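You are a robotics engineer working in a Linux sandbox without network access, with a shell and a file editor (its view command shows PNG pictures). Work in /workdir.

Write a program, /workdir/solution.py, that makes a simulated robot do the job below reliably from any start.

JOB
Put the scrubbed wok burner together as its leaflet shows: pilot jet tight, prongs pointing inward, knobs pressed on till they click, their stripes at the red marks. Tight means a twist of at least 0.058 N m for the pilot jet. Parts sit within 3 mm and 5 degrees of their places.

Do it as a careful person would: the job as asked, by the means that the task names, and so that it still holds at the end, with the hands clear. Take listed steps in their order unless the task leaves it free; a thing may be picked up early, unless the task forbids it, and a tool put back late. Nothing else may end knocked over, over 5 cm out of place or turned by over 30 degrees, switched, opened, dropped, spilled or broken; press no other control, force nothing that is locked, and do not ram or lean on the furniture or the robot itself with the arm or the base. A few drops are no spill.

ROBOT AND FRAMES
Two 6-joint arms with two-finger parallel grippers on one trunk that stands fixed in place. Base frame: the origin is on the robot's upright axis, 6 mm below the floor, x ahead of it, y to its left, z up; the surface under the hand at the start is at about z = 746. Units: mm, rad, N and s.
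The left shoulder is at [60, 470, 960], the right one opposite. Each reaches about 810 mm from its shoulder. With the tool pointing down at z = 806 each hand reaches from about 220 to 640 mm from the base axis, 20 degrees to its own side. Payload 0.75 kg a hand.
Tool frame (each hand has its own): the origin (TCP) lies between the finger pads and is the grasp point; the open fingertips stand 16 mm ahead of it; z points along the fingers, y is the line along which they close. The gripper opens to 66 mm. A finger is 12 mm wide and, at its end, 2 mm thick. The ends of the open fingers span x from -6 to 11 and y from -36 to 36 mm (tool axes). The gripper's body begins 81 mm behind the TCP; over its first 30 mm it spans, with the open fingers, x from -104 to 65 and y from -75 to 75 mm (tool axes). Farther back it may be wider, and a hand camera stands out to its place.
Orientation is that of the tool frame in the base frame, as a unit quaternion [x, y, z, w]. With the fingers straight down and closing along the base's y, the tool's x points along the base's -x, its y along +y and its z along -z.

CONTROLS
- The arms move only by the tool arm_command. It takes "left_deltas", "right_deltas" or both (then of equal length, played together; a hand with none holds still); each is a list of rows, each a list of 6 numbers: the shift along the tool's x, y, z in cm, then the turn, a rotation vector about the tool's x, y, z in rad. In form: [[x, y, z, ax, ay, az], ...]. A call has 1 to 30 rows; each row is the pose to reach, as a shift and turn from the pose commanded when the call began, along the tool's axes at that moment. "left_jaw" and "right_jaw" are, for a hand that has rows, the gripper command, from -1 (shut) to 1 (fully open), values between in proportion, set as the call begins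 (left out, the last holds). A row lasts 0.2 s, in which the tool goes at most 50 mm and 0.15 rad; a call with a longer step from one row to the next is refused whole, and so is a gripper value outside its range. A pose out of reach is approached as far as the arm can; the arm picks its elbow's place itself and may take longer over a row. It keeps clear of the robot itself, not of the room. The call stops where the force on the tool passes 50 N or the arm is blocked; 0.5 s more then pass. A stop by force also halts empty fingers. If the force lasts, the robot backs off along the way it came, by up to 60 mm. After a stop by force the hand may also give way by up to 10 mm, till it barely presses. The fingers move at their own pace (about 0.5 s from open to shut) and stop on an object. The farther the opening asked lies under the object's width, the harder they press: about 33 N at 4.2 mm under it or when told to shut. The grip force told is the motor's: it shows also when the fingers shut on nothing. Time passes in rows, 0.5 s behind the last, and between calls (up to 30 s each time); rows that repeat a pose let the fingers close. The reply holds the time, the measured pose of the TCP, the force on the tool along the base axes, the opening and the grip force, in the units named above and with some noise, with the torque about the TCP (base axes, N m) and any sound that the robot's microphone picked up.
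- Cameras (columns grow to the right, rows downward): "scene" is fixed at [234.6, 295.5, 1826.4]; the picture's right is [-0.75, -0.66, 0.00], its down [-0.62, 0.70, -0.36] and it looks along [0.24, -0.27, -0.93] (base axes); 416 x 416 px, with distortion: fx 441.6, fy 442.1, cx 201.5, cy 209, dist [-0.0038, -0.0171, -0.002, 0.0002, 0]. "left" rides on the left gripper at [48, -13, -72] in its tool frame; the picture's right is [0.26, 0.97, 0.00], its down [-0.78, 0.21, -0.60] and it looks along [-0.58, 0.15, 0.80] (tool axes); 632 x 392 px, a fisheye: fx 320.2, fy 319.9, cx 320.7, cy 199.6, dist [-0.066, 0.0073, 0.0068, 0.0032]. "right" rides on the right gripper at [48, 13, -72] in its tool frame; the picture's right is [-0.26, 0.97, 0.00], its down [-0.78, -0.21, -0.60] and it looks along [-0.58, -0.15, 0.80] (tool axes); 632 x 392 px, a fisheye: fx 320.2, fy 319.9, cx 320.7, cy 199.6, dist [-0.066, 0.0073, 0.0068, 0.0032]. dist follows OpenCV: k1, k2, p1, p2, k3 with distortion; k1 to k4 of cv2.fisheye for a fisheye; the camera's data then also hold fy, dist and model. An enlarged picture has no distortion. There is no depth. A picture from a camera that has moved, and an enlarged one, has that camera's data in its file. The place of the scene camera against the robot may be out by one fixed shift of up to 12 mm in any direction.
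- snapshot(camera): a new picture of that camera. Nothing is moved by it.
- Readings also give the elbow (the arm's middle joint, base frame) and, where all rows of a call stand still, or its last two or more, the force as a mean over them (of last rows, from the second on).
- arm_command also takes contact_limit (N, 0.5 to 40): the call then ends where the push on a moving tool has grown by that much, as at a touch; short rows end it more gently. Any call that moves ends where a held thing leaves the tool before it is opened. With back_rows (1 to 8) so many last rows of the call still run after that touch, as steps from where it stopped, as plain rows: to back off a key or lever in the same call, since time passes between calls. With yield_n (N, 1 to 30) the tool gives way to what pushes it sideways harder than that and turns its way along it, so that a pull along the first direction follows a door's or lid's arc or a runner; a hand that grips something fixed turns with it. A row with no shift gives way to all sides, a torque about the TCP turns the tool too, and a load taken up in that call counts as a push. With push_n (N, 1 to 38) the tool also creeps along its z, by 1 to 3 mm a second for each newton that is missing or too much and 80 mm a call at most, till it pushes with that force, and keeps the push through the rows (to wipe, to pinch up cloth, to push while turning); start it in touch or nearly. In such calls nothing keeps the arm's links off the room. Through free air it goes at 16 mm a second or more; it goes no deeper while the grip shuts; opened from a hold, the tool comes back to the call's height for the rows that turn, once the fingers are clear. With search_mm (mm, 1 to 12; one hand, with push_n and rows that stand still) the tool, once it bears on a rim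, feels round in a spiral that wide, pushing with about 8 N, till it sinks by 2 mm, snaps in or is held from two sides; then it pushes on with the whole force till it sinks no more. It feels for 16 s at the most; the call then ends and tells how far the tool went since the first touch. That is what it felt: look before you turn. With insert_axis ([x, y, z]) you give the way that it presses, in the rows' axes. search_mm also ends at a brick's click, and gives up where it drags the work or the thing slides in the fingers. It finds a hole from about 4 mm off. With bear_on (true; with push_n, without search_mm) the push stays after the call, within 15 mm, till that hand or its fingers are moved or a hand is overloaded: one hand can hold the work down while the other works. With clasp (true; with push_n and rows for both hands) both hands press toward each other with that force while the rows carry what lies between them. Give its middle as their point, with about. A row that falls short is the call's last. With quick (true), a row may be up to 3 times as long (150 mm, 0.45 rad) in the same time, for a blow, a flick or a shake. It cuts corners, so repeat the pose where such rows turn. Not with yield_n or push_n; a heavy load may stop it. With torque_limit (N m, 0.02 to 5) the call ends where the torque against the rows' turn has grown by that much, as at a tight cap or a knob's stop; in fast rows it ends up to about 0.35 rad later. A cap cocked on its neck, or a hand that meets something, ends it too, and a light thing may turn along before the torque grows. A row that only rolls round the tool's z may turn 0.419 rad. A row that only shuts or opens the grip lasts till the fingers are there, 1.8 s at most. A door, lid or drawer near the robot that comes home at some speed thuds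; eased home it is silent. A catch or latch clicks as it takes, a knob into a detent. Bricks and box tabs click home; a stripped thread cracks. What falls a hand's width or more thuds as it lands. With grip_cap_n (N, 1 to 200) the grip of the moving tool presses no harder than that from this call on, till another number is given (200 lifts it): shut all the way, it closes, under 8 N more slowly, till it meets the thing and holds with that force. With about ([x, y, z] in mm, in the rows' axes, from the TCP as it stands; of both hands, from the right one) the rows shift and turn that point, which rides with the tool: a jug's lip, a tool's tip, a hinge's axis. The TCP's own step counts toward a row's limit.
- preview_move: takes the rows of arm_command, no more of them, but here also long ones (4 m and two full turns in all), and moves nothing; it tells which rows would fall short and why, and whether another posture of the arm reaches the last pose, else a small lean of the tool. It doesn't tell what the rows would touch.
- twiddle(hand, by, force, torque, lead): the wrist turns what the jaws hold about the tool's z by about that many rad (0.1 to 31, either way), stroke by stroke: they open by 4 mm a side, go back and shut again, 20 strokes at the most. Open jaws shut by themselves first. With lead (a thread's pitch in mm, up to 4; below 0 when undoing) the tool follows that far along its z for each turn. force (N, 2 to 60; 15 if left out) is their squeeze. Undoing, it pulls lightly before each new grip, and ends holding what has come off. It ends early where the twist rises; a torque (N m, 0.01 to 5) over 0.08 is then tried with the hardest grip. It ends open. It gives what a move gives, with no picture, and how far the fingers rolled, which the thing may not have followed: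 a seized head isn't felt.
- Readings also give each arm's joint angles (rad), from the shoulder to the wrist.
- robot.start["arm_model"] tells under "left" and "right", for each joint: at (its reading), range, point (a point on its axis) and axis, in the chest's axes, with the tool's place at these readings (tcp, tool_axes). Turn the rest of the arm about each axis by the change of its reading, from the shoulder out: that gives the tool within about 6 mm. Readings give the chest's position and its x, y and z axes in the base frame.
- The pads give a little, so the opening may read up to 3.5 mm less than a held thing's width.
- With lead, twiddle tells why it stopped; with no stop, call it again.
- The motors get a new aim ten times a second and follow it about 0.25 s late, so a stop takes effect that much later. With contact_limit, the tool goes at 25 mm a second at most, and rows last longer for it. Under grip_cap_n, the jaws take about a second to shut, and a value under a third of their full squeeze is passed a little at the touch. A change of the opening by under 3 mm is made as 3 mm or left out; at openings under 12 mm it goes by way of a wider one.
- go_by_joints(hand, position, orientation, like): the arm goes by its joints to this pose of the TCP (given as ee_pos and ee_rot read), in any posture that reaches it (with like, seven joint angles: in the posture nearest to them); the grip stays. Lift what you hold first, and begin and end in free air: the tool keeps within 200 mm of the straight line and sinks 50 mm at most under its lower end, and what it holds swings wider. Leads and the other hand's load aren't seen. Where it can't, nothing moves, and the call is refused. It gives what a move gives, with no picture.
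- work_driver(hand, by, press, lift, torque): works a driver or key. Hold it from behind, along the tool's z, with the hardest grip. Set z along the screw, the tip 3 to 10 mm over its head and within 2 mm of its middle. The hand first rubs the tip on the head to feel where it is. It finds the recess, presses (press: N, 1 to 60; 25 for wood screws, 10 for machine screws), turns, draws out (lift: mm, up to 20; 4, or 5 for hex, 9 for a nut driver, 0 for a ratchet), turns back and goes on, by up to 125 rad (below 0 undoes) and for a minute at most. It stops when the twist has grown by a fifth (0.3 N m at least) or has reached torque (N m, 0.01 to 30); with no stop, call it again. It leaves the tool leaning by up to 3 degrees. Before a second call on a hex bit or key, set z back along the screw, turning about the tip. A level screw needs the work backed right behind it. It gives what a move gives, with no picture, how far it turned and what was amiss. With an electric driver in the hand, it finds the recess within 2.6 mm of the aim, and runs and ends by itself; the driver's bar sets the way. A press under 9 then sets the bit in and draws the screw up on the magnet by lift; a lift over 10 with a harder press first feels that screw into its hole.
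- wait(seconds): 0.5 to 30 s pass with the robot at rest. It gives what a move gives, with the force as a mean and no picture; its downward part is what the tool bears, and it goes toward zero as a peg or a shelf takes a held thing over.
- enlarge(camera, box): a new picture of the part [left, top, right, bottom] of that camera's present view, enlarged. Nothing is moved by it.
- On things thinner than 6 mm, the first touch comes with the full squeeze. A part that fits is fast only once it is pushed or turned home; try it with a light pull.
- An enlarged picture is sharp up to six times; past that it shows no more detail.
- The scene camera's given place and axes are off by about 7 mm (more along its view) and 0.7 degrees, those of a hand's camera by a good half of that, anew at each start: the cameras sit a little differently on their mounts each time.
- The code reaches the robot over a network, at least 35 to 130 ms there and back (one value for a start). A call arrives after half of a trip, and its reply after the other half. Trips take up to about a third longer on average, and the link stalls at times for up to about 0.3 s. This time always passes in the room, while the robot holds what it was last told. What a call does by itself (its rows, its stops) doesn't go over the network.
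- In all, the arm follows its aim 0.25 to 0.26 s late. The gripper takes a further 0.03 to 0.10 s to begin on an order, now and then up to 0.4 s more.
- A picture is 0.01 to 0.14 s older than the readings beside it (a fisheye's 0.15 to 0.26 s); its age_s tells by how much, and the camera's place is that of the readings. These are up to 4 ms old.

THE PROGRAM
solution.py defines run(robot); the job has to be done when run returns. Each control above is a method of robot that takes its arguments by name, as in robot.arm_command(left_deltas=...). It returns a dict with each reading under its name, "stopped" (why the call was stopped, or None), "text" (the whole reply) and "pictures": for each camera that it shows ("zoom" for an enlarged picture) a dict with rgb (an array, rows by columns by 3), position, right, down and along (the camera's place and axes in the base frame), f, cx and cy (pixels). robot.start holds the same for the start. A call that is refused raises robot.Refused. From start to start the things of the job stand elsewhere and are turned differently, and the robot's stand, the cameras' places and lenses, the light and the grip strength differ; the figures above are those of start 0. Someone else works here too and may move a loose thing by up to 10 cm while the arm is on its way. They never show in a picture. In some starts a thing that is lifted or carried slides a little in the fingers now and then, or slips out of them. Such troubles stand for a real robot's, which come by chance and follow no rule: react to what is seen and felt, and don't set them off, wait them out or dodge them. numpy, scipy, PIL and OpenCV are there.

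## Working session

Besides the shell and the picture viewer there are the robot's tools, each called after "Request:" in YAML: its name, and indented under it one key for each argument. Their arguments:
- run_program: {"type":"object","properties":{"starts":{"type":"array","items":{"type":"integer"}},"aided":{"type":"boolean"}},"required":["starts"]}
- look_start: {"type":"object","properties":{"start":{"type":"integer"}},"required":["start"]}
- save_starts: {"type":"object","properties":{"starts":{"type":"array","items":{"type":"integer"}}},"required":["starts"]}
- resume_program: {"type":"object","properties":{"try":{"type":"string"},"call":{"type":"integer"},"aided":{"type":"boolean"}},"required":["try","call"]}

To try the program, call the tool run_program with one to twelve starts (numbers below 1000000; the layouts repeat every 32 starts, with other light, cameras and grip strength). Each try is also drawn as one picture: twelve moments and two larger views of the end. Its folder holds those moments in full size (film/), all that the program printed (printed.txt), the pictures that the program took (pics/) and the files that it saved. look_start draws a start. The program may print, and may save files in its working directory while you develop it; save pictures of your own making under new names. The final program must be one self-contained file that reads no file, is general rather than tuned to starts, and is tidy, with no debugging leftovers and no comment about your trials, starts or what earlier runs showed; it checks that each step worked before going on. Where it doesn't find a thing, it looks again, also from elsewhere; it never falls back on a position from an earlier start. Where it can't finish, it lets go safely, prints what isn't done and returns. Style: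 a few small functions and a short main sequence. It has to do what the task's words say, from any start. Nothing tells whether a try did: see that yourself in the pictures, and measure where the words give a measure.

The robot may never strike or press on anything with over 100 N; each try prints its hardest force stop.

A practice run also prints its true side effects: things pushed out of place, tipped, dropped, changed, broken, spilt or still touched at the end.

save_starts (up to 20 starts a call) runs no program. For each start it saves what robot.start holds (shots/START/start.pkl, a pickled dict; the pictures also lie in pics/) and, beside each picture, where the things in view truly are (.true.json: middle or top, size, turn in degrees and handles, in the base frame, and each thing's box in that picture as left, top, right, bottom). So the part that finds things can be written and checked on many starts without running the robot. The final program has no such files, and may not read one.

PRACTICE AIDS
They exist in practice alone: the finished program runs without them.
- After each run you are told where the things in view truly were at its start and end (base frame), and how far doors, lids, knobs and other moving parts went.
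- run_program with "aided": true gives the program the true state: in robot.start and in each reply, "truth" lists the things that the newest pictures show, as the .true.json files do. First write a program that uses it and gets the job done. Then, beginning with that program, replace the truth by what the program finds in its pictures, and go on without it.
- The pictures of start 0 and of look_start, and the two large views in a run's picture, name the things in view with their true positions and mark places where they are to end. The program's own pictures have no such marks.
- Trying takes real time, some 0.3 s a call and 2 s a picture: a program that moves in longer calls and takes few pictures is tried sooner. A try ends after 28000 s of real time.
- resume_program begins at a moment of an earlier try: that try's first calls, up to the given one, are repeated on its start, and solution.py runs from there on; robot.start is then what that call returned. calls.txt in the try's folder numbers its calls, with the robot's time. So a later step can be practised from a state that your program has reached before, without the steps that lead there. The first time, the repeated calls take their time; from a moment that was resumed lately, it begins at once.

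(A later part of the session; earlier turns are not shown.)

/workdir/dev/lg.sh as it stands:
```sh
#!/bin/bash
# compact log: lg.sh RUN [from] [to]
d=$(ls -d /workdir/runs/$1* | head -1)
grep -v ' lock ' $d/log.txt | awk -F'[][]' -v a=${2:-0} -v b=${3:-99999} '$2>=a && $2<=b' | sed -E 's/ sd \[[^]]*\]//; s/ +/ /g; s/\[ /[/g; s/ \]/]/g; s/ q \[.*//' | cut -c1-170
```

```bash
cd /workdir; cat src/8bench.py src/dbg.py src/full.py; cat dev/r10.py dev/ed.py dev/br.py dev/lq.sh
```

```text
# ---------------------------------------------------------------- the workplace

SLIDING = blur((8, 8, .01), (1e-5, 1e-5, .06))


class Part:
    def __init__(self, kind, pose=None):
        self.kind, self.pose, self.spread = kind, pose, blur(1, .02)
        self.seat, self.fast, self.fallen = None, kind not in (JET, KNOB), False

    def middle(self):
        return apply(self.pose, self.kind.shape.middle)

    def setback(self):
        """How far the fingers must slide in and out: they cannot pass down through a ring that stands on its edge."""
        return 26 * (self.kind.drop > 0 and abs(self.pose[2, 2]) < .5)


def viewpoint(arm, point, swing, tilt, roll, distance):
    """A tool pose from which the camera sees a point between the fingertips, or the nearest that the arm reaches."""
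    away = -unit(arm.inward(shift(*point)))
    R = turn("z", np.arctan2(away[1], away[0]) + swing * DEG) @ turn("y", np.pi - tilt * DEG) @ turn("z", roll * DEG)
    T = shift(*point) @ R @ shift(*-arm.mount[:3, 3] - distance * unit(arm.PAD - arm.mount[:3, 3]))
    while arm.solve(T)[2] < .55 and arm.inward(T) @ away < -300:
        T = shift(*-10 * away) @ T
    return T


class Bench:
    """The robot's arms and cameras, and what is known of the parts."""
    LOOKOUTS = np.array([(-60, -280, -40), (-200, -40, -40), (-30, 260, -40), (40, 0, -20)])

    def __init__(self, robot):
        self.arms = []
        self.arms += [Arm(robot, name, self.arms) for name in ("left", "right")]
        self.scene, self.stand, self.board, self.earlier = Camera(robot, "scene", self.arms), ORIGIN, ORIGIN, []
        self.parts = [Part(PRONG, T) for T in HOLDERS] + [Part(kind) for kind in (GUARD, FLAME, RING, KNOB, KNOB, CROWN, INNER, JET)]

    def things(self, *without):
        return [(p.kind.shape, p.pose) for p in self.parts if p not in without and p.pose is not None]

    def terrain(self, *without):
        return Terrain(self.things(*without), self.stand, self.board)

    def backdrop(self, *without):
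        return [(BODY, ORIGIN), (CASING, ORIGIN), (BOARD, self.board), (TABLE, self.board), *self.things(*without)]

    def find_burner(self):
        self.scene.mount = shift(-580, -10, -800) @ self.scene.lens.given
        picture = self.scene.zoom(np.zeros(3), 420)
        lock_roughly(picture, range(-16, 17, 4), 110)
        self.scene.mount = picture.pose
        pictures = [self.scene.zoom(DECK, 160), *[self.scene.zoom(p, 240) for p in self.LOOKOUTS[[0, 2]]]]
        if lock(pictures, [(BODY, ORIGIN), (BOARD, ORIGIN)], SURROUNDINGS[::2], (10, .03), (8, 5, 3)) < .3:
            raise Mishap("the burner is not to be seen")
        self.scene.mount = pictures[0].pose
        leaning = self.scene.mount @ inv(self.scene.lens.given)
        self.stand = turn("z", twist_of(leaning)[5]) @ shift(*-inv(leaning)[:3, 3])
        self.restand(ORIGIN)

    def find(self, part, camera, views, least=.5):
        """Searches some pictures of a camera for a part; tells whether it was found."""
        kind, terrain, part.pose, best = part.kind, self.terrain(part), None, 0
        for rank, ray in enumerate(spots(views, kind, self.things(part), self.earlier)[:6]):
            T = terrain.landing(kind.shape, turn("y", kind.tilts[0] * DEG), camera.eye()[:3, 3], ray)
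            picture = camera.zoom(apply(T, kind.shape.middle), 2.5 * kind.shape.radius)
            score, T, length = search(picture, kind, ray, terrain, self.backdrop(part), part.fallen)
            if score > least and length * .85 ** rank > best:
                part.pose, part.spread, best = T, blur((4, 4, 2), .1), length * .85 ** rank
                if score > .62:
                    break
        return part.pose is not None

    def survey(self):
        """Looks for every part whose place is not known with the scene camera."""
        for arm in self.arms:
            self.park(arm, 1.2)
        self.keep_up(self.scene.zoom(DECK, 220), self.backdrop())
        views = [self.scene.zoom(point, 300) for point in self.LOOKOUTS]
        self.follow_board(views)
        lost = [part for part in self.parts if part.pose is None and not self.find(part, self.scene, views, .42 if part.fallen else .5)]
        self.earlier = self.earlier or [copy(view) for view in 2 * views if not lost]

    def scout(self):
        """Looks for every part whose place is not known with the hands' cameras."""
        for point, arm in zip(self.LOOKOUTS, [self.arms[k] for k in (1, 1, 0, 0)]):
            if lost := [part for part in self.parts if part.pose is None]:
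                self.travel(arm, viewpoint(arm, point, 0, 0, 0, 350))
                views = [arm.snapshot()]
                for part in lost:
                    self.find(part, arm, views)
                self.park(arm)

    def calibrate(self, arm):
        """Finds how an arm's camera sits, by its fingers, and how its joints' readings err, by views of the burner."""
        views = []
        for swing, tilt, roll in ((0, 15, 0), (40, 10, 0), (-30, 20, 60), (-25, 35, 110), (0, 25, -70)):
            q = arm.solve(viewpoint(arm, DECK, swing * arm.side, tilt, roll * arm.side, 270))
            arm.follow(np.clip(q, LOWEST, HIGHEST), pace=45, rest=2)
            views.append((arm.angles, arm.snapshot(), arm.zoom(DECK, 160)))
        pictures = [picture for view in views for picture in view[1:]]
        for picture in pictures:
            picture.pose, picture.masks = arm.mount, [(knuckles(66), inv(arm.mount))]
        M, score, _ = fit(pictures, [(fingertips(66), ORIGIN)], (), arm.mount[:3, 3], (4, .005), (40, 30, 20, 10, 5, 3))
        arm.mount = arm.bracket = inv(M) @ arm.mount
        for angles, whole, close in views:
            whole.pose = arm.pose(angles) @ arm.mount
            whole.masks = close.masks = [(shape, inv(arm.mount)) for shape, _ in arm.shapes()]
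            lock_roughly(whole, (0,) if len(arm.sightings) > 2 else range(-8, 9, 4), 16 if len(arm.sightings) > 2 else 70)
            close.pose = whole.pose
            if lock([whole, close], [(BODY, ORIGIN)], self.backdrop()[1:], (5, .02), (5, 3)) > .5:
                arm.calibrate(angles, whole.pose, DECK, blur(.2, .002))
        if score < .4 or len(arm.sightings) < 3:
            raise Mishap(f"the {arm.name} arm cannot be calibrated")

    def view(self, arm, part):
        """A picture of a part and the spread of the picture's pose, which is corrected by the burner where that shows."""
        picture, middle, doubt = arm.look(part.middle()), part.middle(), blur(.7, .004)
        if norm(middle[:2]) < 160 and middle[2] > 0:
            masks, picture.masks = picture.masks, [*picture.masks, (part.kind.shape, inv(picture.pose) @ part.pose)]
            self.keep_up(picture, things := self.backdrop(part))
            M, score, cov = fit([picture], things[:2], things[2:], middle, blur((1.5, 1.5, 1), .005), (6, 4, 3))
            picture.masks = masks
            if score > .45:
                picture.pose, doubt = inv(M) @ picture.pose, cov
        return picture, doubt

    def keep_up(self, picture, things, least=2.3):
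        """Follows the burner where a picture shows that it has slid on its board."""
        for reaches in ((20, 12, 8, 5), (50, 35, 24, 16, 10, 5)):
            M, score, _ = fit([picture], things[:2], things[2:], np.zeros(3), SLIDING, reaches, 300)
            if score > .5:
                if norm(twist_of(M) * [1, 1, 0, 0, 0, 100]) > least:
                    picture.pose = inv(M) @ picture.pose
                    self.restand(inv(M))
                return

    def follow_board(self, views):
        """Follows the board, with the parts on it, where some pictures show that it has slid on the table."""
        M, score, _ = fit(views, [(BOARD, self.board)], [t for t in self.backdrop() if t[0] is not BOARD], np.zeros(3), SLIDING, (24, 16, 10, 5, 3))
        if score > .4 and norm(twist_of(M) * [1, 1, 0, 0, 0, 300]) > 4:
            self.board = M @ self.board
            for part in self.parts:
                if part.pose is not None and BOARD_TOP < part.middle()[2] < 0:
                    part.pose, part.spread = M @ part.pose, part.spread + blur((3, 3, .1), .01)

    def restand(self, M):
        """Moves the robot, all else that is not on the burner, and one of the two sets of earlier pictures, against the burner."""
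        self.stand, self.board, self.scene.mount = M @ self.stand, M @ self.board, M @ self.scene.mount
        for arm in self.arms:
            arm.base = self.stand @ arm.shoulder
        for picture in self.earlier[:len(self.LOOKOUTS)]:
            picture.pose = self.scene.mount
        for part in self.parts:
            if part.pose is not None and (part.middle()[2] < 0 or any(arm.held is part for arm in self.arms)):
                part.pose = M @ part.pose

    def observe(self, arm, part, seat=None):
        """Updates a part's pose from a picture of an arm's camera; returns the score, NaN where the part is hidden.

        A knob may show its stripe at the other end. A part near the given seat is in it where that explains the picture about as well."""
        (picture, doubt), shape, others = self.view(arm, part), part.kind.shape, self.backdrop(part)
        ways = [track(picture, shape, part.pose @ R, part.spread, others, doubt + blur(.15, .004)) for R in spins(1 + (part.kind is KNOB))]
        score, T, spread = ways[-1] if ways[-1][0] > ways[0][0] + .08 else ways[0]
        if seat is not None and norm(apply(T - seat, shape.middle)) < 25:
            play, reaches = (.05, (12, 7, 4, 3)) if part.kind is PRONG else (1e-4, (7, 4, 3))
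            M, close, _ = fit([picture], [(shape, seat)], others, seat[:3, 3], (.5, .5, .01, play, play, .03), reaches)
            if close > .4 and (close > score or evidence(picture, (shape, M @ seat), others) > .82 * evidence(picture, (shape, T), others)):
                score, T = max(score, close), M @ seat
        if score > .35:
            part.pose, part.spread = T, spread
        arm.latest = picture
        return score

    def rethink(self, arm, part):
        """Searches an arm's latest picture afresh for a part that fits it poorly; tells whether another pose fits clearly better."""
        picture, others = arm.latest, self.backdrop(part)
        score, T, length = search(picture, part.kind, unit(part.middle() - picture.pose[:3, 3]), self.terrain(part), others, part.fallen)
        if better := score > .58 and length > 1.15 * evidence(picture, (part.kind.shape, part.pose), others):
            part.pose, part.spread = T, blur(2, .05)
        return better

    def triangulate(self, part, guess):
        """Refines a part's pose, or another guess at it, by the latest pictures of both hands together."""
        pictures, shape, others = [arm.latest for arm in self.arms], part.kind.shape, self.backdrop(part)
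        fits = [(T, *fit(pictures, [(shape, T)], others, sigma=(3, .1), reaches=(20, 12, 8, 5, 3, 3))) for T in (part.pose, guess)]
        T, M, score, _ = max(fits, key=lambda found: found[2])
        if score > .45:
            part.pose = M @ T

    def facets(self, arm, part):
        """How the six edges of the pilot jet stand, as a complex number whose angle goes round once in a sixth of a turn."""
        picture, _ = self.view(arm, part)
        T = fit([picture], [(JET.shape, part.pose)], self.backdrop(part), sigma=(.7, .7, 1.5, .01, .01, .01), reaches=(6, 4, 3))[0] @ part.pose
        x, y, _ = apply(inv(T), picture.pose[:3, 3])
        a = np.arctan2(y, x) + np.arange(-46, 47, 2) * DEG
        shade = picture.at(picture.project(apply(T, [np.c_[7.6 * np.cos(a), 7.6 * np.sin(a), 0 * a + z] for z in range(14, 28)])))
        return np.gradient(shade[..., 0].mean(0)) ** 2 @ np.exp(6j * a)

    def travel(self, arm, goal, opening=None):
        """Swings an arm to a pose, just high enough to pass over everything."""
        points, terrain, other = hand_cloud(66), self.terrain(arm.held), self.other(arm)
        if arm.held:
            points = np.r_[hand_cloud(arm.opening), apply(inv(arm.pose()) @ arm.held.pose, arm.held.kind.shape.cloud(8))]
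        ends, heights = np.array([arm.angles, np.clip(arm.solve(goal), LOWEST - .06, HIGHEST + .02)]), np.maximum(terrain.wide, -10)
        for level in range(10, 300, 10):
            a, b = [arm.raised(q, level - z) for q, z in zip(ends, terrain.gap(arm.pose(ends), points, 0 * heights))]
            if terrain.gap(arm.pose(np.linspace(a, b, 40)), points, heights).min() > 18:
                break
        if cdist(np.concatenate([arm.bulk(q) for q in (*np.linspace(a, b, 12)[1:], ends[1])]), other.bulk(other.angles)).min() < 50 and not other.held:
            self.park(other)
        arm.follow(a, b, pace=26 if arm.held else 45, rest=0)
        arm.follow(ends[1], pace=22, opening=opening)

    def other(self, arm):
        return self.arms[arm is self.arms[0]]

    def park(self, arm, swing=.1):
        q = np.array([arm.side * swing, -.35, 2.05, 0, 1.44, 0])
        if abs(arm.angles - q).max() > .1:
            self.travel(arm, arm.pose(q), opening=66)

    def watch(self, arm, part, staying=True):
        """Takes an arm's camera to where it sees a part well, across the line of most doubt; tells whether there is such a place."""
        other, terrain, point, views = self.other(arm), self.terrain(), part.middle(), []
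        doubt, here = part.spread[:3, :3] / np.trace(part.spread[:3, :3]), arm.pose()
        rival = np.concatenate([other.bulk(other.angles) - [0, 0, z] for z in (0, 40)])
        poses = [viewpoint(arm, point, swing, tilt, 0, distance + part.kind.shape.radius / 2)
                 for swing, tilt, distance in product((-50, -25, 0, 25, 50), (0, 15, 30), (200, 260, 330))]
        for T in [here] * staying + poses:
            q, eye = arm.solve(T), T @ arm.mount
            if terrain.gap(T, hand_cloud(66), terrain.wide) > 20 and (not other.held or cdist(rival, arm.bulk(q)).min() > 65):
                arm.lens.pose = eye
                arm.lens.masks = [(s, inv(eye) @ P) for s, P in other.shapes()] + [(s, inv(arm.mount)) for s, _ in arm.shapes()]
                ray, far = unit(point - eye[:3, 3]), norm(point - eye[:3, 3])
                shown = Outline(arm.lens, [(part.kind.shape, part.pose)], self.backdrop(part)).weight.sum() * far
                views.append((strain(q) / 3 + max(far, 200) / 250 + 2 * ray @ doubt @ ray - 3 * np.log(shown + 1) - .4 * (T is here), T))
        best = min(views, key=lambda view: view[0], default=(0, here))[1]
        if best is not here:
            self.travel(arm, best, opening=66)
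        return bool(views)


import pickle,time as _t,traceback,os
np.set_printoptions(suppress=True,linewidth=220,precision=1)
_L=open('log.txt','w');_N=[0,0];_T0=_t.time();_B=[];_truth={};_TT={}
def say(*a): print('[%d]'%_N[0],*a,file=_L,flush=True)
class _R:
    def __init__(s,r): s.r=r;s.start=r.start;s.Refused=r.Refused
    def __getattr__(s,n):
        def f(**k):
            if _t.time()-_T0>_LIM[1]: raise Cut
            t=_t.time();x=getattr(s.r,n)(**k);_N[0]+=1;_TT[n]=_TT.get(n,0)+_t.time()-t
            if n in('snapshot','enlarge'):
                if x.get('truth'): _truth['t']=x['truth'];_world(x['truth'])
            else:
                ex=[l for l in x['text'].split('\n') if not l.startswith(('time','left_','right_','chest','truth','stops so')) and 'joints allow' not in l]
                if ex or x['stopped']: say('!!',x['stopped'],ex)
            return x
        return f
def _draw(pic,things,others):
    I=(255*(pic.rgb/255.)**.7).astype('u1')
    for th,ot in zip(things,others):
        o=Outline(pic,[th],ot)
        if not len(o.points): continue
        pl,st=o.peaks(o.points,3);now=pic.project(o.points)
        good=(st*np.exp(-(pl-(now*o.normal).sum(1)[:,None])**2/4.5)).max(1)
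        for p,g in zip(now,good): cv2.circle(I,tuple(int(v) for v in p*16),10,(0,255,0) if g>.4 else (255,0,255),-1,cv2.LINE_AA,4)
    cv2.putText(I,str(_N[0]),(4,20),0,.7,(255,255,0),2);cv2.imwrite('o%04d.jpg'%_N[0],I[...,::-1])
def _tw(T): return twist_of(T)*[1,1,1,57.3,57.3,57.3]
_KINDS={id(k.shape):k for k in (JET,INNER,CROWN,RING,FLAME,GUARD,PRONG,KNOB)}
def _tr(kind,T):
    if 'W' not in _truth: return ''
    c=[(apply(_truth['W'],t['centre'])-apply(T,kind.shape.middle),t['tilt']) for t in _truth.get('t',[]) if t['name']==kind.name]
    return 'truth%s t%d'%min(c,key=lambda x:norm(x[0])) if c else ''
_track=track
def track(picture,shape,T,spread,others,doubt):
    r=_track(picture,shape,T,spread,others,doubt);k=_KINDS[id(shape)];m=apply(T,shape.middle)
    say('  track',k.name,'%.2f'%r[0],'moved',_tw(about(-m,r[1]@inv(T))),'sd',np.sqrt(np.diag(r[2]))*[1,1,1,57,57,57],'at',r[1][:3,3],'t%.1f'%np.degrees(np.arccos(min(1,r[1][2,2]))),_tr(k,r[1]))
    _draw(picture,[(shape,r[1]),(BODY,ORIGIN)],[others,[(shape,r[1]),*others[1:]]])
    nm=lambda L:[(_KINDS[id(s)].name,P) for s,P in L if id(s) in _KINDS]
    pickle.dump(dict(png=cv2.imencode('.png',picture.rgb)[1],pose=picture.pose,focus=picture.focus,centre=picture.centre,fisheye=picture.fisheye,masks=[P for _,P in picture.masks],op=[a.opening for a in _B[0].arms],kind=k.name,T=T,spread=spread,others=nm(others),doubt=doubt,result=r),open('t%04d.pkl'%_N[0],'wb'))
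    return r
_fit=fit
def fit(pictures,things,*a,**k):
    r=_fit(pictures,things,*a,**k)
    if things[0][0] is BODY and len(a)==5 and norm(twist_of(r[0])*[1,1,0,0,0,100])>1.5: say('  SLID %.2f'%r[1],_tw(r[0]))
    if things[0][0] is BODY and len(a)==4: say('  lock %.2f'%r[1],_tw(about(-a[1],r[0])),'sd',np.sqrt(np.diag(r[2]))[:3])
    return r
_search=search
def search(picture,kind,ray,terrain,others,*a):
    r=_search(picture,kind,ray,terrain,others,*a)
    if r[1] is None: say('  search',kind.name,'none');return r
    say('  search',kind.name,'%.2f'%r[0],r[1][:3,3],'t%.0f'%np.degrees(np.arccos(min(1,r[1][2,2]))),_tr(kind,r[1]));_draw(picture,[(kind.shape,r[1])],[others]);return r
def _wrap(owner,name,before=None,after=None):
    f=owner[name] if isinstance(owner,dict) else getattr(owner,name)
    def g(*a,**k):
        if before: say(name,*before(*a,**k))
        n=_N[0];r=f(*a,**k)
        if after: say(' ',name,'n=%d'%(_N[0]-n),*after(r,*a,**k))
        return r
    owner.__setitem__(name,g) if isinstance(owner,dict) else setattr(owner,name,g)
def _mv(b,m,*a):
    return (m.part.kind.name,m.arm.name,'slant %.0f'%np.degrees(np.arccos(-m.hold[2,2])),'up' if m.hold[2,0]>0 else 'down','w',m.grip['width'],'op',m.arm.opening,'cost %.1f'%m.cost,'last' if m.last else 'stand',m.goal[:3,3],'time',m.arm.reply['time'],'real %.0f'%(_t.time()-_T0))
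_wrap(globals(),'pick',_mv);_wrap(globals(),'carry',_mv);_wrap(Arm,'drag',None,lambda r,s,w:(w,r,s.reply[s.name+'_wrist_force']));_wrap(Bench,'facets',None,lambda r,*a:('%.0f'%(np.degrees(np.angle(r))/6),[t['yaw'] for t in _truth.get('t',[]) if 'jet' in t['name']]))
_wrap(Arm,'lower',None,lambda r,s,goal,point=Arm.PAD,*a,**k:(r,'F %.1f/%.1f'%(s.support,s.idle),apply(s.pose(),point)-apply(goal,point),_tw(s.pose()@inv(goal))[3:],'q',np.array2string(s.angles,precision=2)))
_wrap(Arm,'feel',None,lambda r,s,floor,point,*a,**k:(r,'F %.1f'%(s.support-s.idle),apply(s.pose(),point)))
_wrap(Arm,'press',None,lambda r,s,point,f:(f,'F',s.reply[s.name+'_wrist_force'],'%.1f'%(s.support-s.idle),apply(s.pose(),point)))
_wrap(globals(),'insert',None,lambda r,b,m,*a:(r,misfit(m.part,m.goal)))
_wrap(globals(),'seated',None,lambda r,p,seat:(r,misfit(p,seat)))
_wrap(Arm,'jaws',None,lambda r,s,o,*a,**k:(o,s.opening,s.reply[s.name+'_grasp_force']))
_wrap(Bench,'triangulate',None,lambda r,b,p,g:(p.pose[:3,3],'t%.1f'%np.degrees(np.arccos(min(1,p.pose[2,2]))),_tr(p.kind,p.pose)))
_wrap(Bench,'rethink',None,lambda r,*a:(r,))
def _cal(r,b,s):
    d=np.array([_tw(A@s.pose(q)@s.mount@B) for q,A,B,_ in s.sightings]);return (s.name,len(d),'rms',np.array2string(np.sqrt((d*d).mean(0)),precision=2),s.errors[:6]*57.3,s.errors[6:12],s.errors[12:]*57.3,'mount',s.mount[:3,3])
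_wrap(Bench,'calibrate',None,_cal)
_send=Arm.send;_S=[]
def _snd(s,aims,*a,**k):
    try: _send(s,aims,*a,**k)
    finally: _S.append(dict(n=_N[0],arm=s.name,aim=s.aim,q=s.angles,way=s.way,lead=s.lead(s.angles),load=s.load,t=s.reply['time'],pose=s.pose(),F=s.reply[s.name+'_wrist_force'],M=s.reply[s.name+'_ft_torque'],op=s.opening,g=s.reply[s.name+'_grasp_force'],by=[f.name for f in traceback.extract_stack()[-6:-1]]))
Arm.send=_snd
_mi=Mishap.__init__
_LIM=[7,4200]
class Cut(BaseException): pass
def _minit(s,*a):
    say('MISHAP',*a);_mi(s,*a);_LIM[0]-=1
    if _B: keep(_B[0])
    if _LIM[0]<=0: raise Cut
Mishap.__init__=_minit
_bi=Bench.__init__
def _binit(s,r): _B.append(s);_bi(s,r)
Bench.__init__=_binit
def keep(b):
    pickle.dump(dict(W=_truth.get('W'),scene=b.scene.mount,board=b.board,arms=[{k:v for k,v in a.__dict__.items() if k not in('robot','hands','lens','held','latest')} for a in b.arms],held=[a.held and b.parts.index(a.held) for a in b.arms],parts=[(p.pose,p.spread,p.seat,p.fast) for p in b.parts],n=_N[0]),open('k%04d.pkl'%_N[0],'wb'));say('KEPT')
def restore(robot,run,n):
    import glob
    d=sorted(glob.glob('/workdir/runs/%s*'%run))[0];k=pickle.load(open(d+'/k%04d.pkl'%n,'rb'));robot.start=pickle.load(open(d+'/start.pkl','rb'));pickle.dump(robot.start,open('start.pkl','wb'))
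    b=Bench(robot);b.scene.mount=k['scene'];_N[0]=n;b.board=k.get('board',ORIGIN)
    if k['W'] is not None: _truth['W']=k['W']
    for a,x,h in zip(b.arms,k['arms'],k.get('held',[None]*2)): a.__dict__.update(x);a.held=None if h is None else b.parts[h]
    b.stand=b.arms[0].base@inv(b.arms[0].shoulder)
    for p,x in zip(b.parts,k['parts']): p.pose,p.spread,p.seat,p.fast=x
    return b
def _world(L):
    t=[t for t in L if 'body' in t['name']]
    if t: t=t[0];_truth['W']=inv(shift(*t['centre'][:2],t['foot_top_z'][0]+45)@turn('z',(t['yaw']+90)*DEG)@shift(17.5))
_run=run
def run(robot):
    _world(robot.start.get('truth',[]))
    pickle.dump(robot.start,open('start.pkl','wb'))
    try: main(_R(robot))
    except Cut: print('CUT')
    except Exception as e: say('CRASH',traceback.format_exc());print('CRASH',repr(e)[:80]);keep(_B[0])
    finally: pickle.dump(_S,open('sends.pkl','wb'));print('real %.0f s'%(_t.time()-_T0))
def main(robot):
    global install,prepare
    _i,_p=install,prepare
    def install(b,kind,seat): say('STEP',kind.name);_i(b,kind,seat);keep(b)
    def prepare(b): _p(b);keep(b)
    _run(robot)
from util import *
S=pickle.load(open('/workdir/runs/%s/sends.pkl'%sys.argv[1],'rb'))
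for s in S:
    if any(int(a)<=s['n']<=int(b) for a,b in zip(sys.argv[2::2],sys.argv[3::2])):
        print(s['n'],s['by'][-3:-1],'q',s['q'][:5],'lag',np.round((s['aim']-s['q'])[:3]*1000),'M %.2f'%moment(s['q'],s['load']),np.round(s['pose'][:3,3]),np.round(s['F']))
import os,re
os.chdir('/workdir/src')
def sub(fn,a,b,cnt=1):
    s=open(fn).read();assert a in s,(fn,a);open(fn,'w').write(s.replace(a,b,cnt))
def put(fn,name,code):
    """replace def/class `name` (first match) by code"""
    s=open(fn).read();m=re.search(r'^( *)(def|class) %s\b'%name,s,re.M);assert m,(fn,name)
    e=re.compile(r'\n+(?= {0,%d}\S)|\n*\Z'%len(m[1])).search(s,m.end())
    code=code.strip('\n')
    open(fn,'w').write(s[:m.start()]+code+s[e.start() if code else e.end():])
import sys,re,glob,os
AB={'pilot jet':'J','inner burner':'I','flame crown':'C','burner ring':'R','flame ring':'F','wind guard':'G','wok prong':'P','gas knob':'K'}
for pat in sys.argv[1:]:
  for d in sorted(glob.glob('/workdir/runs/%s'%(pat if '_' in pat else pat+'*')),key=lambda d:int(d.split('start')[1])):
    o=[];nf=0
    for l in open(d+'/log.txt'):
        m=re.match(r'\[(\d+)\] +(.*)',l)
        if not m: continue
        n,l=m[1],m[2]
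        if l.startswith('facets'): nf+=1;continue
        if nf and not l.startswith(('jaws','lock','SLID')): o.append('T%d'%(nf-1));nf=0
        if l.startswith('STEP'): o.append('|%s@%s'%(AB[l[5:]],n))
        elif m:=re.match(r'pick (\w+ \w+) (\w)\w+ slant (\d+) (\w)\w+ w (\d+).*(last|stand)',l): o.append(m[2].upper()+m[3]+m[4]+({'4':'#' if 'ring' in m[1] else '','55':'=','40':'#','36':'='}.get(m[5],''))+('>' if m[6]=='stand' else ''))
        elif l.startswith('insert n'): o[-1]+='+' if 'True' in l else '-'
        elif l.startswith('MISHAP'): o.append('!%s@%s'%('_'.join(l.split()[-2:]),n))
        elif l.startswith('drag'): o.append('drag')
        elif l.startswith('CRASH'): o.append('CRASH')
        elif l.startswith('!!'):
            if 'snap' in l: o[-1]+='*'
            else: o.append('!!'+re.sub(r"\W+",'_',l[3:].replace('None',''))[:30])
        elif l.startswith('search') and o: o[-1]+='?'
    print(os.path.basename(d)[9:]+':',' '.join(o),'end@'+n)
#!/bin/bash
/workdir/dev/lg.sh "$@" | grep -v 'KEPT\|SLID' | sed -E 's/moved \[[^]]*\] //; s/track \w+ \w+/T/; s/search \w+ \w+/S/; s/ n=[0-9]+//; s/triangulate/TRI/' | cut -c1-80
```

```bash
cd /workdir/dev; python br.py 051; grep -n "MISHAP\|STEP wind" ../runs/051_start61/log.txt
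```

```text
7: |J@56 drag R65u !longer_there@83? R60u+ T15 |I@243 R10u> L20u+ |C@340 R20u> L20u+ |R@417 R45u# drag R25u> L20u+ |F@542 R40u+ |G@576 L10u+ |P@622 L25d=+ |P@673 L45d+ |P@724 L25d=+ |P@781 L0d+ |K@842 R10u> L10u+* |K@927 R15u+* |C@972 |F@975 |P@976 |P@979 |P@984 |P@987 end@990
9: |J@55 drag? R55u+ T16 |I@228 R10u> L40u+ |C@328 R20u> drag L40u+ |R@437 R15u> L25u+ |F@538 R40u+ |G@581 L30u+ |P@634 L50u=+ |P@684 L15d>+ R50d=+ |P@813 L40d= !!stopped_in_row_4_left_hand_the !was_stopped@832? L40d=+ |P@901 L15d+ |K@962 R10u> L10u+* |K@1039 R40u-+* |C@1096 |F@1101 |P@1102 |P@1107 |P@1110 |P@1115 end@1118
10: |J@56 R50d-+ T17 |I@225 L40u+ |C@278 R10u> L20u+ |R@352 R50u# drag R5u> L15u+ |F@476 R10u> L15u !!stopped_in_row_11_left_hand_th !was_stopped@534? L15u+ |G@591 L10u+ |P@639 L30d= !!stopped_in_row_4_left_hand_the !was_stopped@658? L30d=+ |P@717 L40u+ |P@772 L20d= !!stopped_in_row_4_left_hand_the !was_stopped@791? L20d=+ |P@849? L0d+ |K@908 R10u>? L10u+* |K@990 R10u>? L10u+* |C@1063 |F@1066 |P@1067 |P@1070 L45d |P@1118 |P@1119 end@1122
23: |J@57 L95u>? L55u+ T14 |I@228 R45u+ |C@268 R40u+ |R@315 R25u+ |F@360 R35u !!stopped_in_row_7_right_hand_th !was_stopped@377? R35u+ |G@420 L20u+ |P@474 L35d=+ |P@528 L5d>+ R45u=+ |P@641 L30d=+ |P@697 L5d+ |K@754 R10u> L10u-+* |K@852 R10u+* |C@899 |F@904 |P@905 |P@908 |P@913 |P@916 end@919
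24: |J@57 R60u+ T16 |I@202 R15u> L15u+ |C@285 R35u> L15u+ |R@361 R25u> L10u+ |F@467 R10u> L10u+ |G@563 L10u+ |P@617 L15d=+ |P@675 L35d+ |P@729 L15d=+ |P@792 L0d+ |K@849 R15u> L15u+* |K@928 R25d+* |C@977 |F@982 |P@983 |P@984 |P@987 |P@990 end@993
30: |J@56 R95d> !!stopped_in_row_4_right_hand_th !was_stopped@74? R95d> drag? L50u+ T15 |I@293 R10u> L40u !!stopped_in_row_23_left_hand_th !was_stopped@357???????? R55u+ |C@431 R25u> L40u+ |R@504 R40u# drag R20u> L25u !!stopped_in_row_8_left_hand_the !was_stopped@602? L25u !!stopped_in_row_26_left_hand_th !was_stopped@630??? L25u+ |F@679 R40u+ |G@720 L30u+ |P@770 L45u=+ |P@824 L10d>+ R50u=+ |P@947 L40d=+ |P@1009 L15d+ |K@1074 R5d> L10u*+ |K@1167 R15u+* |C@1214 |F@1217 |P@1218 |P@1223 |P@1226 |P@1231 end@1234
39: |J@56 drag R95u> R55u+ T15 |I@253 R10u> L25u+ |C@339 R20u> L25u+ |R@412 R45u# drag R25u> !!stopped_in_row_3_right_hand_th !was_stopped@470? L20u !has_slipped@513 end@520
43: |J@56 drag R50u+ T16 |I@224 R20u+ |C@270 R20u+ |R@315 R15u+ |F@356 R15u+ |G@391 L30u+ |P@449 L40d=+ |P@517 L15d>+ R25d=+ |P@639 L45u=+ |P@704 L15d+ |K@761 R10u !longer_there@770? R10u-+* |K@841 R0u+* |C@885 |F@888 |P@889 L20d |P@935 |P@940 |P@943 end@946
45: |J@58 drag? R50u+ T15 |I@218 R40u+ |C@268 R40u+ |R@317 R35u# drag R15u> L25u+ |F@427 R35u !!stopped_in_row_5_right_hand_th !was_stopped@449?? R35u+ |G@510 L30u+ |P@552 L45u=+ |P@606 L15d>-+ R50u=-+ |P@764 L40d=+ |P@819 L15d+ |K@882 R10u> L10u+* |K@956 R90d=> R5d+* |C@1037 |F@1042 |P@1043 |P@1048 |P@1051 |P@1056 end@1059
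48: |J@55 R65u+ T14 |I@192 R45u+ |C@236 R40u+ |R@273 R20u> L25u+ |F@354 R35u !!stopped_in_row_4_right_hand_th !was_stopped@378?? R35u+ |G@424 L25u !longer_there@433? L25u+ |P@503 L40d=--+ |P@596 L10d>+ R45u=+ |P@703 L35d=+ |P@759 L10d+ |K@816 R10u> L10u+* |K@897 R10u-+* |C@954 |F@959 |P@960 |P@965 |P@968 |P@971 end@974
61: |J@56 R55u+ T15 |I@204 R20u> !longer_there@215? R10u> L15u+ |C@312 R25u> L15u+ |R@390 R45u#> drag R25u> L10u+ |F@495 R10u> L10u+ |G@575 L10u !!stopped_in_row_9_left_hand_the !was_stopped@597? L10u !!stopped_in_row_9_left_hand_the !was_stopped@629? L10u !!stopped_in_row_10_left_hand_th !was_stopped@659? L10u !!stopped_in_row_10_left_hand_th !was_stopped@690 end@700
66: |J@58 R90u#> L50u+ T15 |I@245 R30u+ |C@294 R30u+ |R@328 R25u+ |F@368 R25u+ |G@411 L30u+ |P@453 L45u= !!stopped_in_row_6_left_hand_the !was_stopped@472? L15d>-----+? R45u=>+ L45u= !of_reach@676? L45u= !of_reach@703? L50u= !of_reach@721? L50u=+ |P@806 L15d>+ R35d=+ |P@922 L40d=+ R10d R15d R15d R15d R15d R15d R15d R15d |P@1259 L15d+ |K@1315 R10u> !!stopped_in_row_4_right_hand_th !was_stopped@1337? L10u+* |K@1390 R45u> R5u+* |C@1465 |F@1468 |P@1469 |P@1472 |P@1477 |P@1480 end@1483
106:[215] MISHAP the inner burner is no longer there
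271:[575] STEP wind guard
281:[597] MISHAP the left arm was stopped
297:[629] MISHAP the left arm was stopped
313:[659] MISHAP the left arm was stopped
329:[690] MISHAP the left arm was stopped
```

```bash
cd /workdir/dev; python r10.py 051_start61 583 600 680 692; sed -n 271,285p ../runs/051_start61/log.txt | cut -c1-330; grep -n "STEP wind" -A12 ../runs/043_start61/log.txt | cut -c1-200
```

```text
583 ['tare', 'nudge'] q [0.03 1.06 0.84 0.08 1.4 ] lag [ -4. -10.   4.] M 8.42 [ 47. 369.  29.] [-1.  0.  1.]
584 ['lower', 'nudge'] q [0.03 1.07 0.85 0.07 1.38] lag [-4. -9.  2.] M 8.43 [ 47. 368.  19.] [-0.  0.  2.]
585 ['lower', 'nudge'] q [0.03 1.09 0.86 0.07 1.37] lag [ -4. -13.  -2.] M 8.43 [ 44. 369.   8.] [-4. -0.  1.]
586 ['lower', 'nudge'] q [0.03 1.09 0.86 0.07 1.37] lag [ -4. -14.   3.] M 8.45 [ 44. 369.   6.] [-5. -1.  0.]
587 ['lower', 'nudge'] q [0.03 1.1  0.86 0.07 1.35] lag [ -3. -12.   1.] M 8.46 [ 48. 368.   4.] [-1. -1.  1.]
588 ['lower', 'nudge'] q [0.03 1.1  0.86 0.07 1.35] lag [ -4. -12.   3.] M 8.46 [ 47. 368.   4.] [-2.  0.  0.]
589 ['lower', 'nudge'] q [0.03 1.1  0.86 0.07 1.35] lag [-4. -8.  3.] M 8.46 [ 47. 368.   3.] [0. 1. 0.]
590 ['lower', 'nudge'] q [0.03 1.1  0.86 0.07 1.35] lag [-4. -9.  4.] M 8.46 [ 47. 368.   1.] [ 1. -0.  1.]
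591 ['grasp', 'alight'] q [0.03 1.1  0.86 0.07 1.35] lag [ -4. -10.   4.] M 8.46 [ 47. 368.   1.] [1. 0. 1.]
592 ['grasp', 'g'] q [0.03 1.1  0.86 0.07 1.34] lag [-3. -8.  0.] M 8.46 [ 47. 368.   1.] [2. 0. 4.]
593 ['lift', 'heave'] q [0.03 1.08 0.86 0.08 1.34] lag [ -1. -60.  -3.] M 10.01 [ 51. 369.  13.] [ 5.  0. -8.]
594 ['lift', 'heave'] q [0.03 1.06 0.85 0.08 1.37] lag [  1. -61. -10.] M 10.00 [ 52. 369.  27.] [ 1.  0. -8.]
597 ['carry', 'travel'] q [0.03 1.05 0.84 0.08 1.37] lag [  0. -29. -14.] M 10.01 [ 54. 371.  30.] [ 3. -0. -5.]
598 ['tare', 'nudge'] q [0.03 1.06 0.84 0.08 1.37] lag [ -0. -16.  -6.] M 10.01 [ 53. 371.  29.] [ 0.  0. -3.]
599 ['lower', 'nudge'] q [0.04 1.07 0.85 0.08 1.34] lag [ -1. -14.  -7.] M 10.03 [ 55. 371.  19.] [ 2. -0. -4.]
600 ['lower', 'nudge'] q [0.04 1.08 0.86 0.08 1.33] lag [ -2. -12.  -6.] M 10.04 [ 54. 371.  11.] [ 1. -0. -3.]
680 ['lower', 'nudge'] q [0.07 1.11 0.8  0.04 1.4 ] lag [ 2. -6. -3.] M 8.54 [ 52. 380.  11.] [0. 0. 2.]
681 ['lower', 'nudge'] q [0.07 1.12 0.81 0.04 1.38] lag [ 2. -4. -6.] M 8.55 [ 53. 382.   6.] [1. 1. 1.]
682 ['lower', 'nudge'] q [0.07 1.12 0.81 0.04 1.37] lag [ 1. -5. -7.] M 8.55 [ 52. 381.   1.] [ 1. -1.  1.]
683 ['lower', 'nudge'] q [0.07 1.13 0.81 0.03 1.37] lag [ 2. -6. -5.] M 8.55 [ 52. 380.   0.] [0. 0. 1.]
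684 ['grasp', 'alight'] q [0.07 1.13 0.81 0.03 1.37] lag [ -2. -11.   2.] M 8.55 [ 52. 380.  -0.] [-0. -0.  0.]
685 ['grasp', 'g'] q [0.07 1.13 0.81 0.03 1.37] lag [ -3. -11.   3.] M 8.56 [ 52. 380.  -0.] [-3.  2.  2.]
686 ['lift', 'heave'] q [0.07 1.1  0.81 0.04 1.37] lag [  1. -59.  -9.] M 10.11 [ 56. 380.  12.] [ 3.  0. -8.]
687 ['lift', 'heave'] q [0.07 1.08 0.8  0.04 1.4 ] lag [  4. -58. -13.] M 10.11 [ 57. 380.  27.] [ 4.  0. -8.]
690 ['carry', 'travel'] q [0.07 1.07 0.8  0.04 1.4 ] lag [  1. -27. -14.] M 10.10 [ 59. 381.  32.] [ 2.  1. -5.]
691 ['tare', 'nudge'] q [0.07 1.08 0.8  0.04 1.4 ] lag [ -1. -14.  -9.] M 10.10 [ 58. 382.  30.] [ 0.  1. -4.]
692 ['lower', 'nudge'] q [0.07 1.09 0.81 0.04 1.37] lag [ -1. -14.  -9.] M 10.12 [ 59. 382.  20.] [-1.  0. -4.]
[575] STEP wind guard
[578]   track wind guard 0.78 moved [-0.  -0.2 -0.5 -0.3 -0.3  1. ] sd [0.9 0.9 1.5 0.4 0.4 1.5] at [ 23.1 292.  -44.7] t0.6 truth[-0.6  0.3 -0.3] t0
[578]   seated n=0 False [292.9 -44.7   0.6   0. ]
[578] pick wind guard left slant 10 up w 4 op 65.9 cost -0.2 last [0. 0. 0.] time 886.7 real 1811
[581]   track wind guard 0.72 moved [-0.8  0.4 -0.5  0.6 -0.  -0.7] sd [0.7 0.8 1.2 0.5 0.5 1.3] at [ 22.4 292.7 -45.2] t0.7 truth[ 0.2 -0.1  0.2] t0
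[590]   lower n=7 False F 1.0/0.6 [ 0.8 -0.2  0. ] [-0.1 -0.   0.2] q [0.03 1.1  0.86 0.07 1.35 0.15]
[592]   jaws n=1 0 2.9 32.2
[592] carry wind guard left slant 10 up w 4 op 2.9 cost -0.2 last [0. 0. 0.] time 904.6 real 1831
[595]   track wind guard 0.69 moved [ -4.8   4.1 -14.7   8.4  -6.4  -5.4] sd [1.2 0.9 1.4 0.5 0.8 1.6] at [ 26.9 300.3 -33.4] t12.1 truth[ 7.3 -1.5  1.9] t10
[596] !! stopped in row 9 (left hand): the arm was blocked; the commanded pose is now the measured one ['stopped in row 9 (left hand): the arm was blocked; the commanded pose is now the measured one']
[597] MISHAP the left arm was stopped
[597] KEPT
[602]   lower n=4 True F 11.1/-3.4 [ 1.8  0.9 18.8] [-0.5 -0.3  0. ] q [0.04 1.1  0.86 0.08 1.31 0.15]
[605]   jaws n=1 12.9 13.0 0.0
[608]   jaws n=1 75.9 65.9 0.1
279:[590] STEP wind guard
280-[593]   track wind guard 0.75 moved [-0.5  0.4 -0.8 -0.   0.1 14.1] sd [1.  0.9 1.7 0.3 0.4 1.3] at [ 22.6 292.6 -44.9] t0.2 truth[-0.2 -0.1 -0.1] t0
281-[593]   seated n=0 False [293.5 -44.9   0.2   0. ]
282-[593] pick wind guard left slant 10 up w 4 op 65.9 cost -0.2 last [0. 0. 0.] time 866.6 real 1093
283-[596]   track wind guard 0.79 moved [-0.  -0.7 -0.4  0.3 -0.2  0.9] sd [0.8 0.7 1.2 0.4 0.5 1.1] at [ 22.6 292.1 -45.3] t0.6 truth[-0.2  0.6  0.3] t0
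284-[603]   lower n=5 False F 1.8/0.9 [-0.3 -0.4 -0.6] [ 0.2  0.1 -0.2] q [ 0.06  0.84  1.37 -0.09  1.06 -0.71]
285-[605]   jaws n=1 0 2.5 33.2
286-[605] carry wind guard left slant 10 up w 4 op 2.5 cost -0.2 last [0. 0. 0.] time 879.6 real 1105
287-[608]   track wind guard 0.82 moved [ -0.4   3.4 -15.2   7.    6.    0.9] sd [0.9 0.8 1.2 0.4 0.4 1.1] at [ 26.  298.2 -33.6] t8.5 truth[-0.1 -0.4  0.9] t9
288-[611]   lock 0.69 [-1.  -0.  -0.9 -0.1 -0.4  0. ] sd [0.4 0.4 0.3]
289-[611]   track wind guard 0.70 moved [-0.7  0.  -4.6  3.3  2.1 -3.8] sd [0.8 0.7 1.1 0.4 0.4 1.2] at [-1.4  4.3 66. ] t4.6 truth[0.4 1.5 1. ] t5
290-[613]   lock 0.70 [-0.7  0.1 -0.5 -0.1 -0.1 -0.1] sd [0.2 0.3 0.5]
291-[613]   track wind guard 0.73 moved [ 1.6 -0.2  1.   1.   2.   1.8] sd [0.7 0.7 1.1 0.4 0.4 1. ] at [-5.1  6.5 23.5] t5.8 truth[-1.6  1.3 -0.4] t4
```

```bash
cd /workdir/dev; ./lq.sh 051_start66 922 1260 | head -120
```

```text
[922] T 0.65 at [71.4 -71.7 -0.2] t0.6 truth[0.5 -0.5 0.1] t0
[922] seated True [0.2 -0. 0.3 0.3]
[922] seated True [0.2 -0. 0.3 0.3]
[922] STEP wok prong
[925] T 0.94 at [-148. 335. -43.] t8.0 truth[1.9 -0.6 -1.2] t8
[925] seated False [413.5 -43. 8. 44.9]
[925] pick wok prong left slant 40 down w 55 op 65.7 cost 7.1 last [-71.4 -71.4 
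[928] T 0.89 at [-148.3 335.1 -44.1] t8.4 truth[1.9 -0.6 0.1] t8
[936] lower False F 1.3/1.7 [-0.7 -0.3 0.7] [0. -0.1 0.1]
[938] jaws 0 54.6 33.0
[938] carry wok prong left slant 40 down w 55 op 54.6 cost 7.1 last [-71.4 -71.4
[940] T 0.69 at [-146.2 335.5 -20.2] t6.9 truth[1.8 -1.3 0.6] t7
[945] T 0.70 at [-71.8 -70.1 68.2] t1.5 truth[0.1 -0.6 0.1] t1
[947] T 0.70 at [-70.4 -73.1 53.3] t1.3 truth[1. -0.7 0.2] t2
[950] T 0.63 at [-70.6 -73.3 52.4] t1.7 truth[0.3 0.1 0.1] t2
[950] TRI [-70.8 -73.7 52.8] t2.0 truth[0.1 0.4 -0.1] t2
[962] lower False F -2.5/-1.4 [0.4 -0.3 -1.2] [1.3 1.1 -0.6]
[965] feel True F 0.5 [-71.2 -71.9 10.6]
[970] lower True F 6.4/-1.4 [1.5 -1.8 2.5] [0.7 0.5 -0.5]
[972] T 0.59 at [-71. -70.9 -0.1] t3.0 truth[-0.3 -0.9 0.4] t3
[975] T 0.62 at [-71.3 -71.3 0.4] t2.6 truth[0.6 -0.6 0.1] t3
[975] TRI [-71.3 -71.5 0.5] t2.4 truth[0.7 -0.6 0.] t3
[975] insert True [0.1 0.5 1.8 0.4]
[983] lower True F 9.5/3.8 [5.2 -4.7 1.8] [-1.3 -1.2 0.4]
[986] jaws 64.6 64.5 0.1
[988] T 0.78 at [-72.9 -70.7 1.] t5.8 truth[0.7 -0.7 -0.5] t6
[988] seated False [0.1 0. 6.1 0.2]
[993] T 0.63 at [-76.1 -67.8 1.4] t8.9 truth[1.9 -2. -0.5] t6
[993] seated False [1.2 0. 6.2 0.6]
[998] T 0.83 at [-71.9 -71.8 0.5] t5.6 truth[0.3 0.3 -0.2] t6
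[998] seated False [0.9 0. 5.9 0.1]
[998] pick wok prong right slant 10 down w 12 op 64.8 cost 0.6 last [-71.4 -71.4
[1003] T 0.67 at [-72.3 -70.9 0.3] t6.1 truth[0.5 -0.2 -0.] t6
[1010] lower False F 1.1/0.1 [-0.6 -0.3 0.5] [-0.4 0.8 0.5]
[1012] jaws 0 11.7 32.8
[1018] lower True F 12.1/9.5 [1.8 2. 1.6] [0.5 -0.4 0.1]
[1021] jaws 21.4 21.6 0.1
[1023] T 0.68 at [-72.3 -71.5 1.1] t2.9 truth[0.7 0.8 -1.2] t4
[1023] seated False [0.2 -0. 3. 0.]
[1026] T 0.74 at [-71.6 -71.2 0.3] t3.6 truth[-0.1 0.1 -0.1] t4
[1026] seated False [0.4 0. 3.6 0.5]
[1031] T 0.60 at [-70.7 -71.3 -0.1] t3.6 truth[-0.9 0.1 0.2] t4
[1031] seated False [0.4 0. 3.8 0.1]
[1031] pick wok prong right slant 15 down w 12 op 65.7 cost 0.8 last [-71.4 -71.
[1036] T 0.69 at [-71.3 -70.9 -0.5] t3.0 truth[-0.3 0.1 0.5] t4
[1043] lower False F 0.2/1.5 [-0. -0.5 -0.1] [-0.5 0.8 0.3]
[1045] jaws 0 11.4 33.3
[1048] jaws 21.4 21.6 0.1
[1050] T 0.63 at [-72.4 -71.7 1.2] t3.2 truth[0.8 0.8 -1.1] t4
[1050] seated False [0.2 -0. 3.1 0.1]
[1053] T 0.73 at [-71.7 -71.3 0.4] t4.0 truth[-0.1 -0.1 -0.] t4
[1053] seated False [0.3 0. 4. 0.4]
[1058] T 0.60 at [-70.7 -71.5 -0.1] t4.0 truth[-1.1 0. 0.4] t4
[1058] seated False [0.3 0. 4.1 0.3]
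[1058] pick wok prong right slant 15 down w 12 op 66.0 cost 0.8 last [-71.4 -71.
[1063] T 0.67 at [-71.3 -71.1 -0.6] t3.5 truth[-0.4 0.1 0.7] t4
[1070] lower False F 1.0/0.8 [-0.3 -0.2 0.1] [-0.5 1.2 -0.4]
[1072] jaws 0 11.7 33.2
[1079] lower True F 10.4/7.1 [2.4 0.2 0.8] [-0. -0.8 -0.]
[1082] jaws 21.4 21.6 0.1
[1084] T 0.67 at [-72.2 -72.3 1.4] t3.6 truth[1.3 0.4 -1.2] t4
[1084] seated False [0.2 -0. 3.5 0.2]
[1087] T 0.73 at [-71.4 -71.8 0.4] t4.3 truth[0.2 -0.5 0.] t4
[1087] seated False [0.8 0. 4.3 0.4]
[1092] T 0.61 at [-70.4 -71.9 -0.1] t4.2 truth[-0.6 -0.4 0.5] t4
[1092] seated False [0.3 0. 4.3 0.4]
[1092] pick wok prong right slant 15 down w 12 op 66.0 cost 0.8 last [-71.4 -71.
[1097] T 0.66 at [-70.9 -71.6 -0.6] t3.7 truth[0. -0.5 0.8] t4
[1104] lower False F 2.1/1.2 [-0.8 -0.8 0.4] [-0.6 1.1 0.1]
[1106] jaws 0 11.7 32.1
[1116] lower False F 9.6/8.8 [1.5 0.7 0.8] [-0.1 -0.4 0.2]
[1119] jaws 21.7 21.6 0.1
[1121] T 0.66 at [-72. -71.9 1.] t2.7 truth[0.5 0.5 -1.1] t3
[1121] seated False [0.1 -0. 2.7 0.2]
[1124] T 0.74 at [-71.4 -71.6 0.3] t3.3 truth[-0.3 -0.3 -0.2] t3
[1124] seated False [0.6 0. 3.3 0.3]
[1129] T 0.61 at [-70.4 -71.6 -0.1] t3.2 truth[-1.1 -0.4 0.1] t3
[1129] seated False [0.4 0. 3.4 0.5]
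[1129] pick wok prong right slant 15 down w 12 op 65.7 cost 0.8 last [-71.4 -71.
[1134] T 0.67 at [-70.7 -71.5 -0.5] t2.9 truth[-0.8 -0.1 0.4] t3
[1142] lower False F 0.6/0.8 [-0.2 0.1 -2.2] [-0.4 1. -0.3]
[1147] lower False F -0.2/0.4 [0.1 -0.5 -0.5] [-0.6 0.8 -0.1]
[1149] jaws 0 11.7 32.6
[1152] jaws 21.7 21.6 0.0
[1154] T 0.66 at [-72. -72.3 1.3] t3.5 truth[1.2 0.5 -1.2] t4
[1154] seated False [0.3 -0. 3.5 0.1]
[1157] T 0.73 at [-71.2 -71.9 0.4] t4.2 truth[0.1 -0.5 0.] t4
[1157] seated False [0.8 0. 4.3 0.4]
[1162] T 0.61 at [-70.4 -72. -0.1] t4.1 truth[-0.7 -0.3 0.5] t4
[1162] seated False [0.3 -0. 4.3 0.5]
[1162] pick wok prong right slant 15 down w 12 op 65.7 cost 0.8 last [-71.4 -71.
[1167] T 0.66 at [-71. -71.6 -0.5] t3.6 truth[0.1 -0.3 0.7] t4
[1174] lower False F 1.2/1.9 [-0.8 -0.7 -1.] [-0.5 1.1 0.]
[1176] jaws 0 11.7 33.5
[1181] lower True F 9.3/6.6 [2.1 1. 1.] [0.7 -0.7 0.3]
[1184] jaws 21.7 21.6 0.0
[1186] T 0.64 at [-73.1 -72.8 2.2] t6.2 truth[1.9 0.8 -1.] t7
[1186] seated False [2.2 2.2 6.2 0.4]
[1189] T 0.73 at [-73.1 -71.8 1.5] t6.9 truth[1.7 -0.7 -0.1] t7
[1189] seated False [1.1 0. 6.8 0.5]
[1192] T 0.77 at [-72.1 -72.5 0.5] t6.5 truth[0.8 0.3 0.8] t7
[1192] seated False [1. 0. 6. 0.4]
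[1192] pick wok prong right slant 15 down w 12 op 66.0 cost 0.7 last [-71.4 -71.
[1197] T 0.65 at [-72. -72. 0.4] t6.2 truth[0.8 -0. 0.7] t7
[1204] lower False F -0.2/0.5 [-0.9 -0.7 -1.5] [-0.8 1.2 -0.2]
[1206] jaws 0 11.7 33.0
[1212] lower True F 11.9/7.4 [1.7 1.1 1.3] [0.3 -0.5 0.]
[1215] jaws 21.7 21.6 0.1
[1217] T 0.67 at [-72.5 -72.4 1.5] t4.4 truth[1.2 1.1 -1.1] t5
[1217] seated False [0.1 -0. 4. 0.1]
[1220] T 0.73 at [-71.6 -71.9 0.5] t5.1 truth[0. 0.2 0.2] t5
[1220] seated False [0.8 0. 5.1 0.3]
[1225] T 0.59 at [-70.5 -72. -0.] t4.9 truth[-1. 0.4 0.7] t5
[1225] seated False [0.2 0. 5. 0.]
[1225] pick wok prong right slant 15 down w 12 op 65.7 cost 0.7 last [-71.4 -71.
[1230] T 0.66 at [-71.2 -71.5 -0.4] t4.4 truth[-0.1 0.2 0.8] t5
[1238] lower False F 0.9/0.4 [-0.5 0.1 -0.5] [-0.4 1. -0.]
[1241] lower False F 1.4/1.4 [0.2 1.1 0.6] [-0.4 0.7 -0.]
[1243] jaws 0 11.4 32.7
[1251] lower True F 9.1/0.4 [1.8 0.6 1.] [0.3 -0.5 0.1]
```

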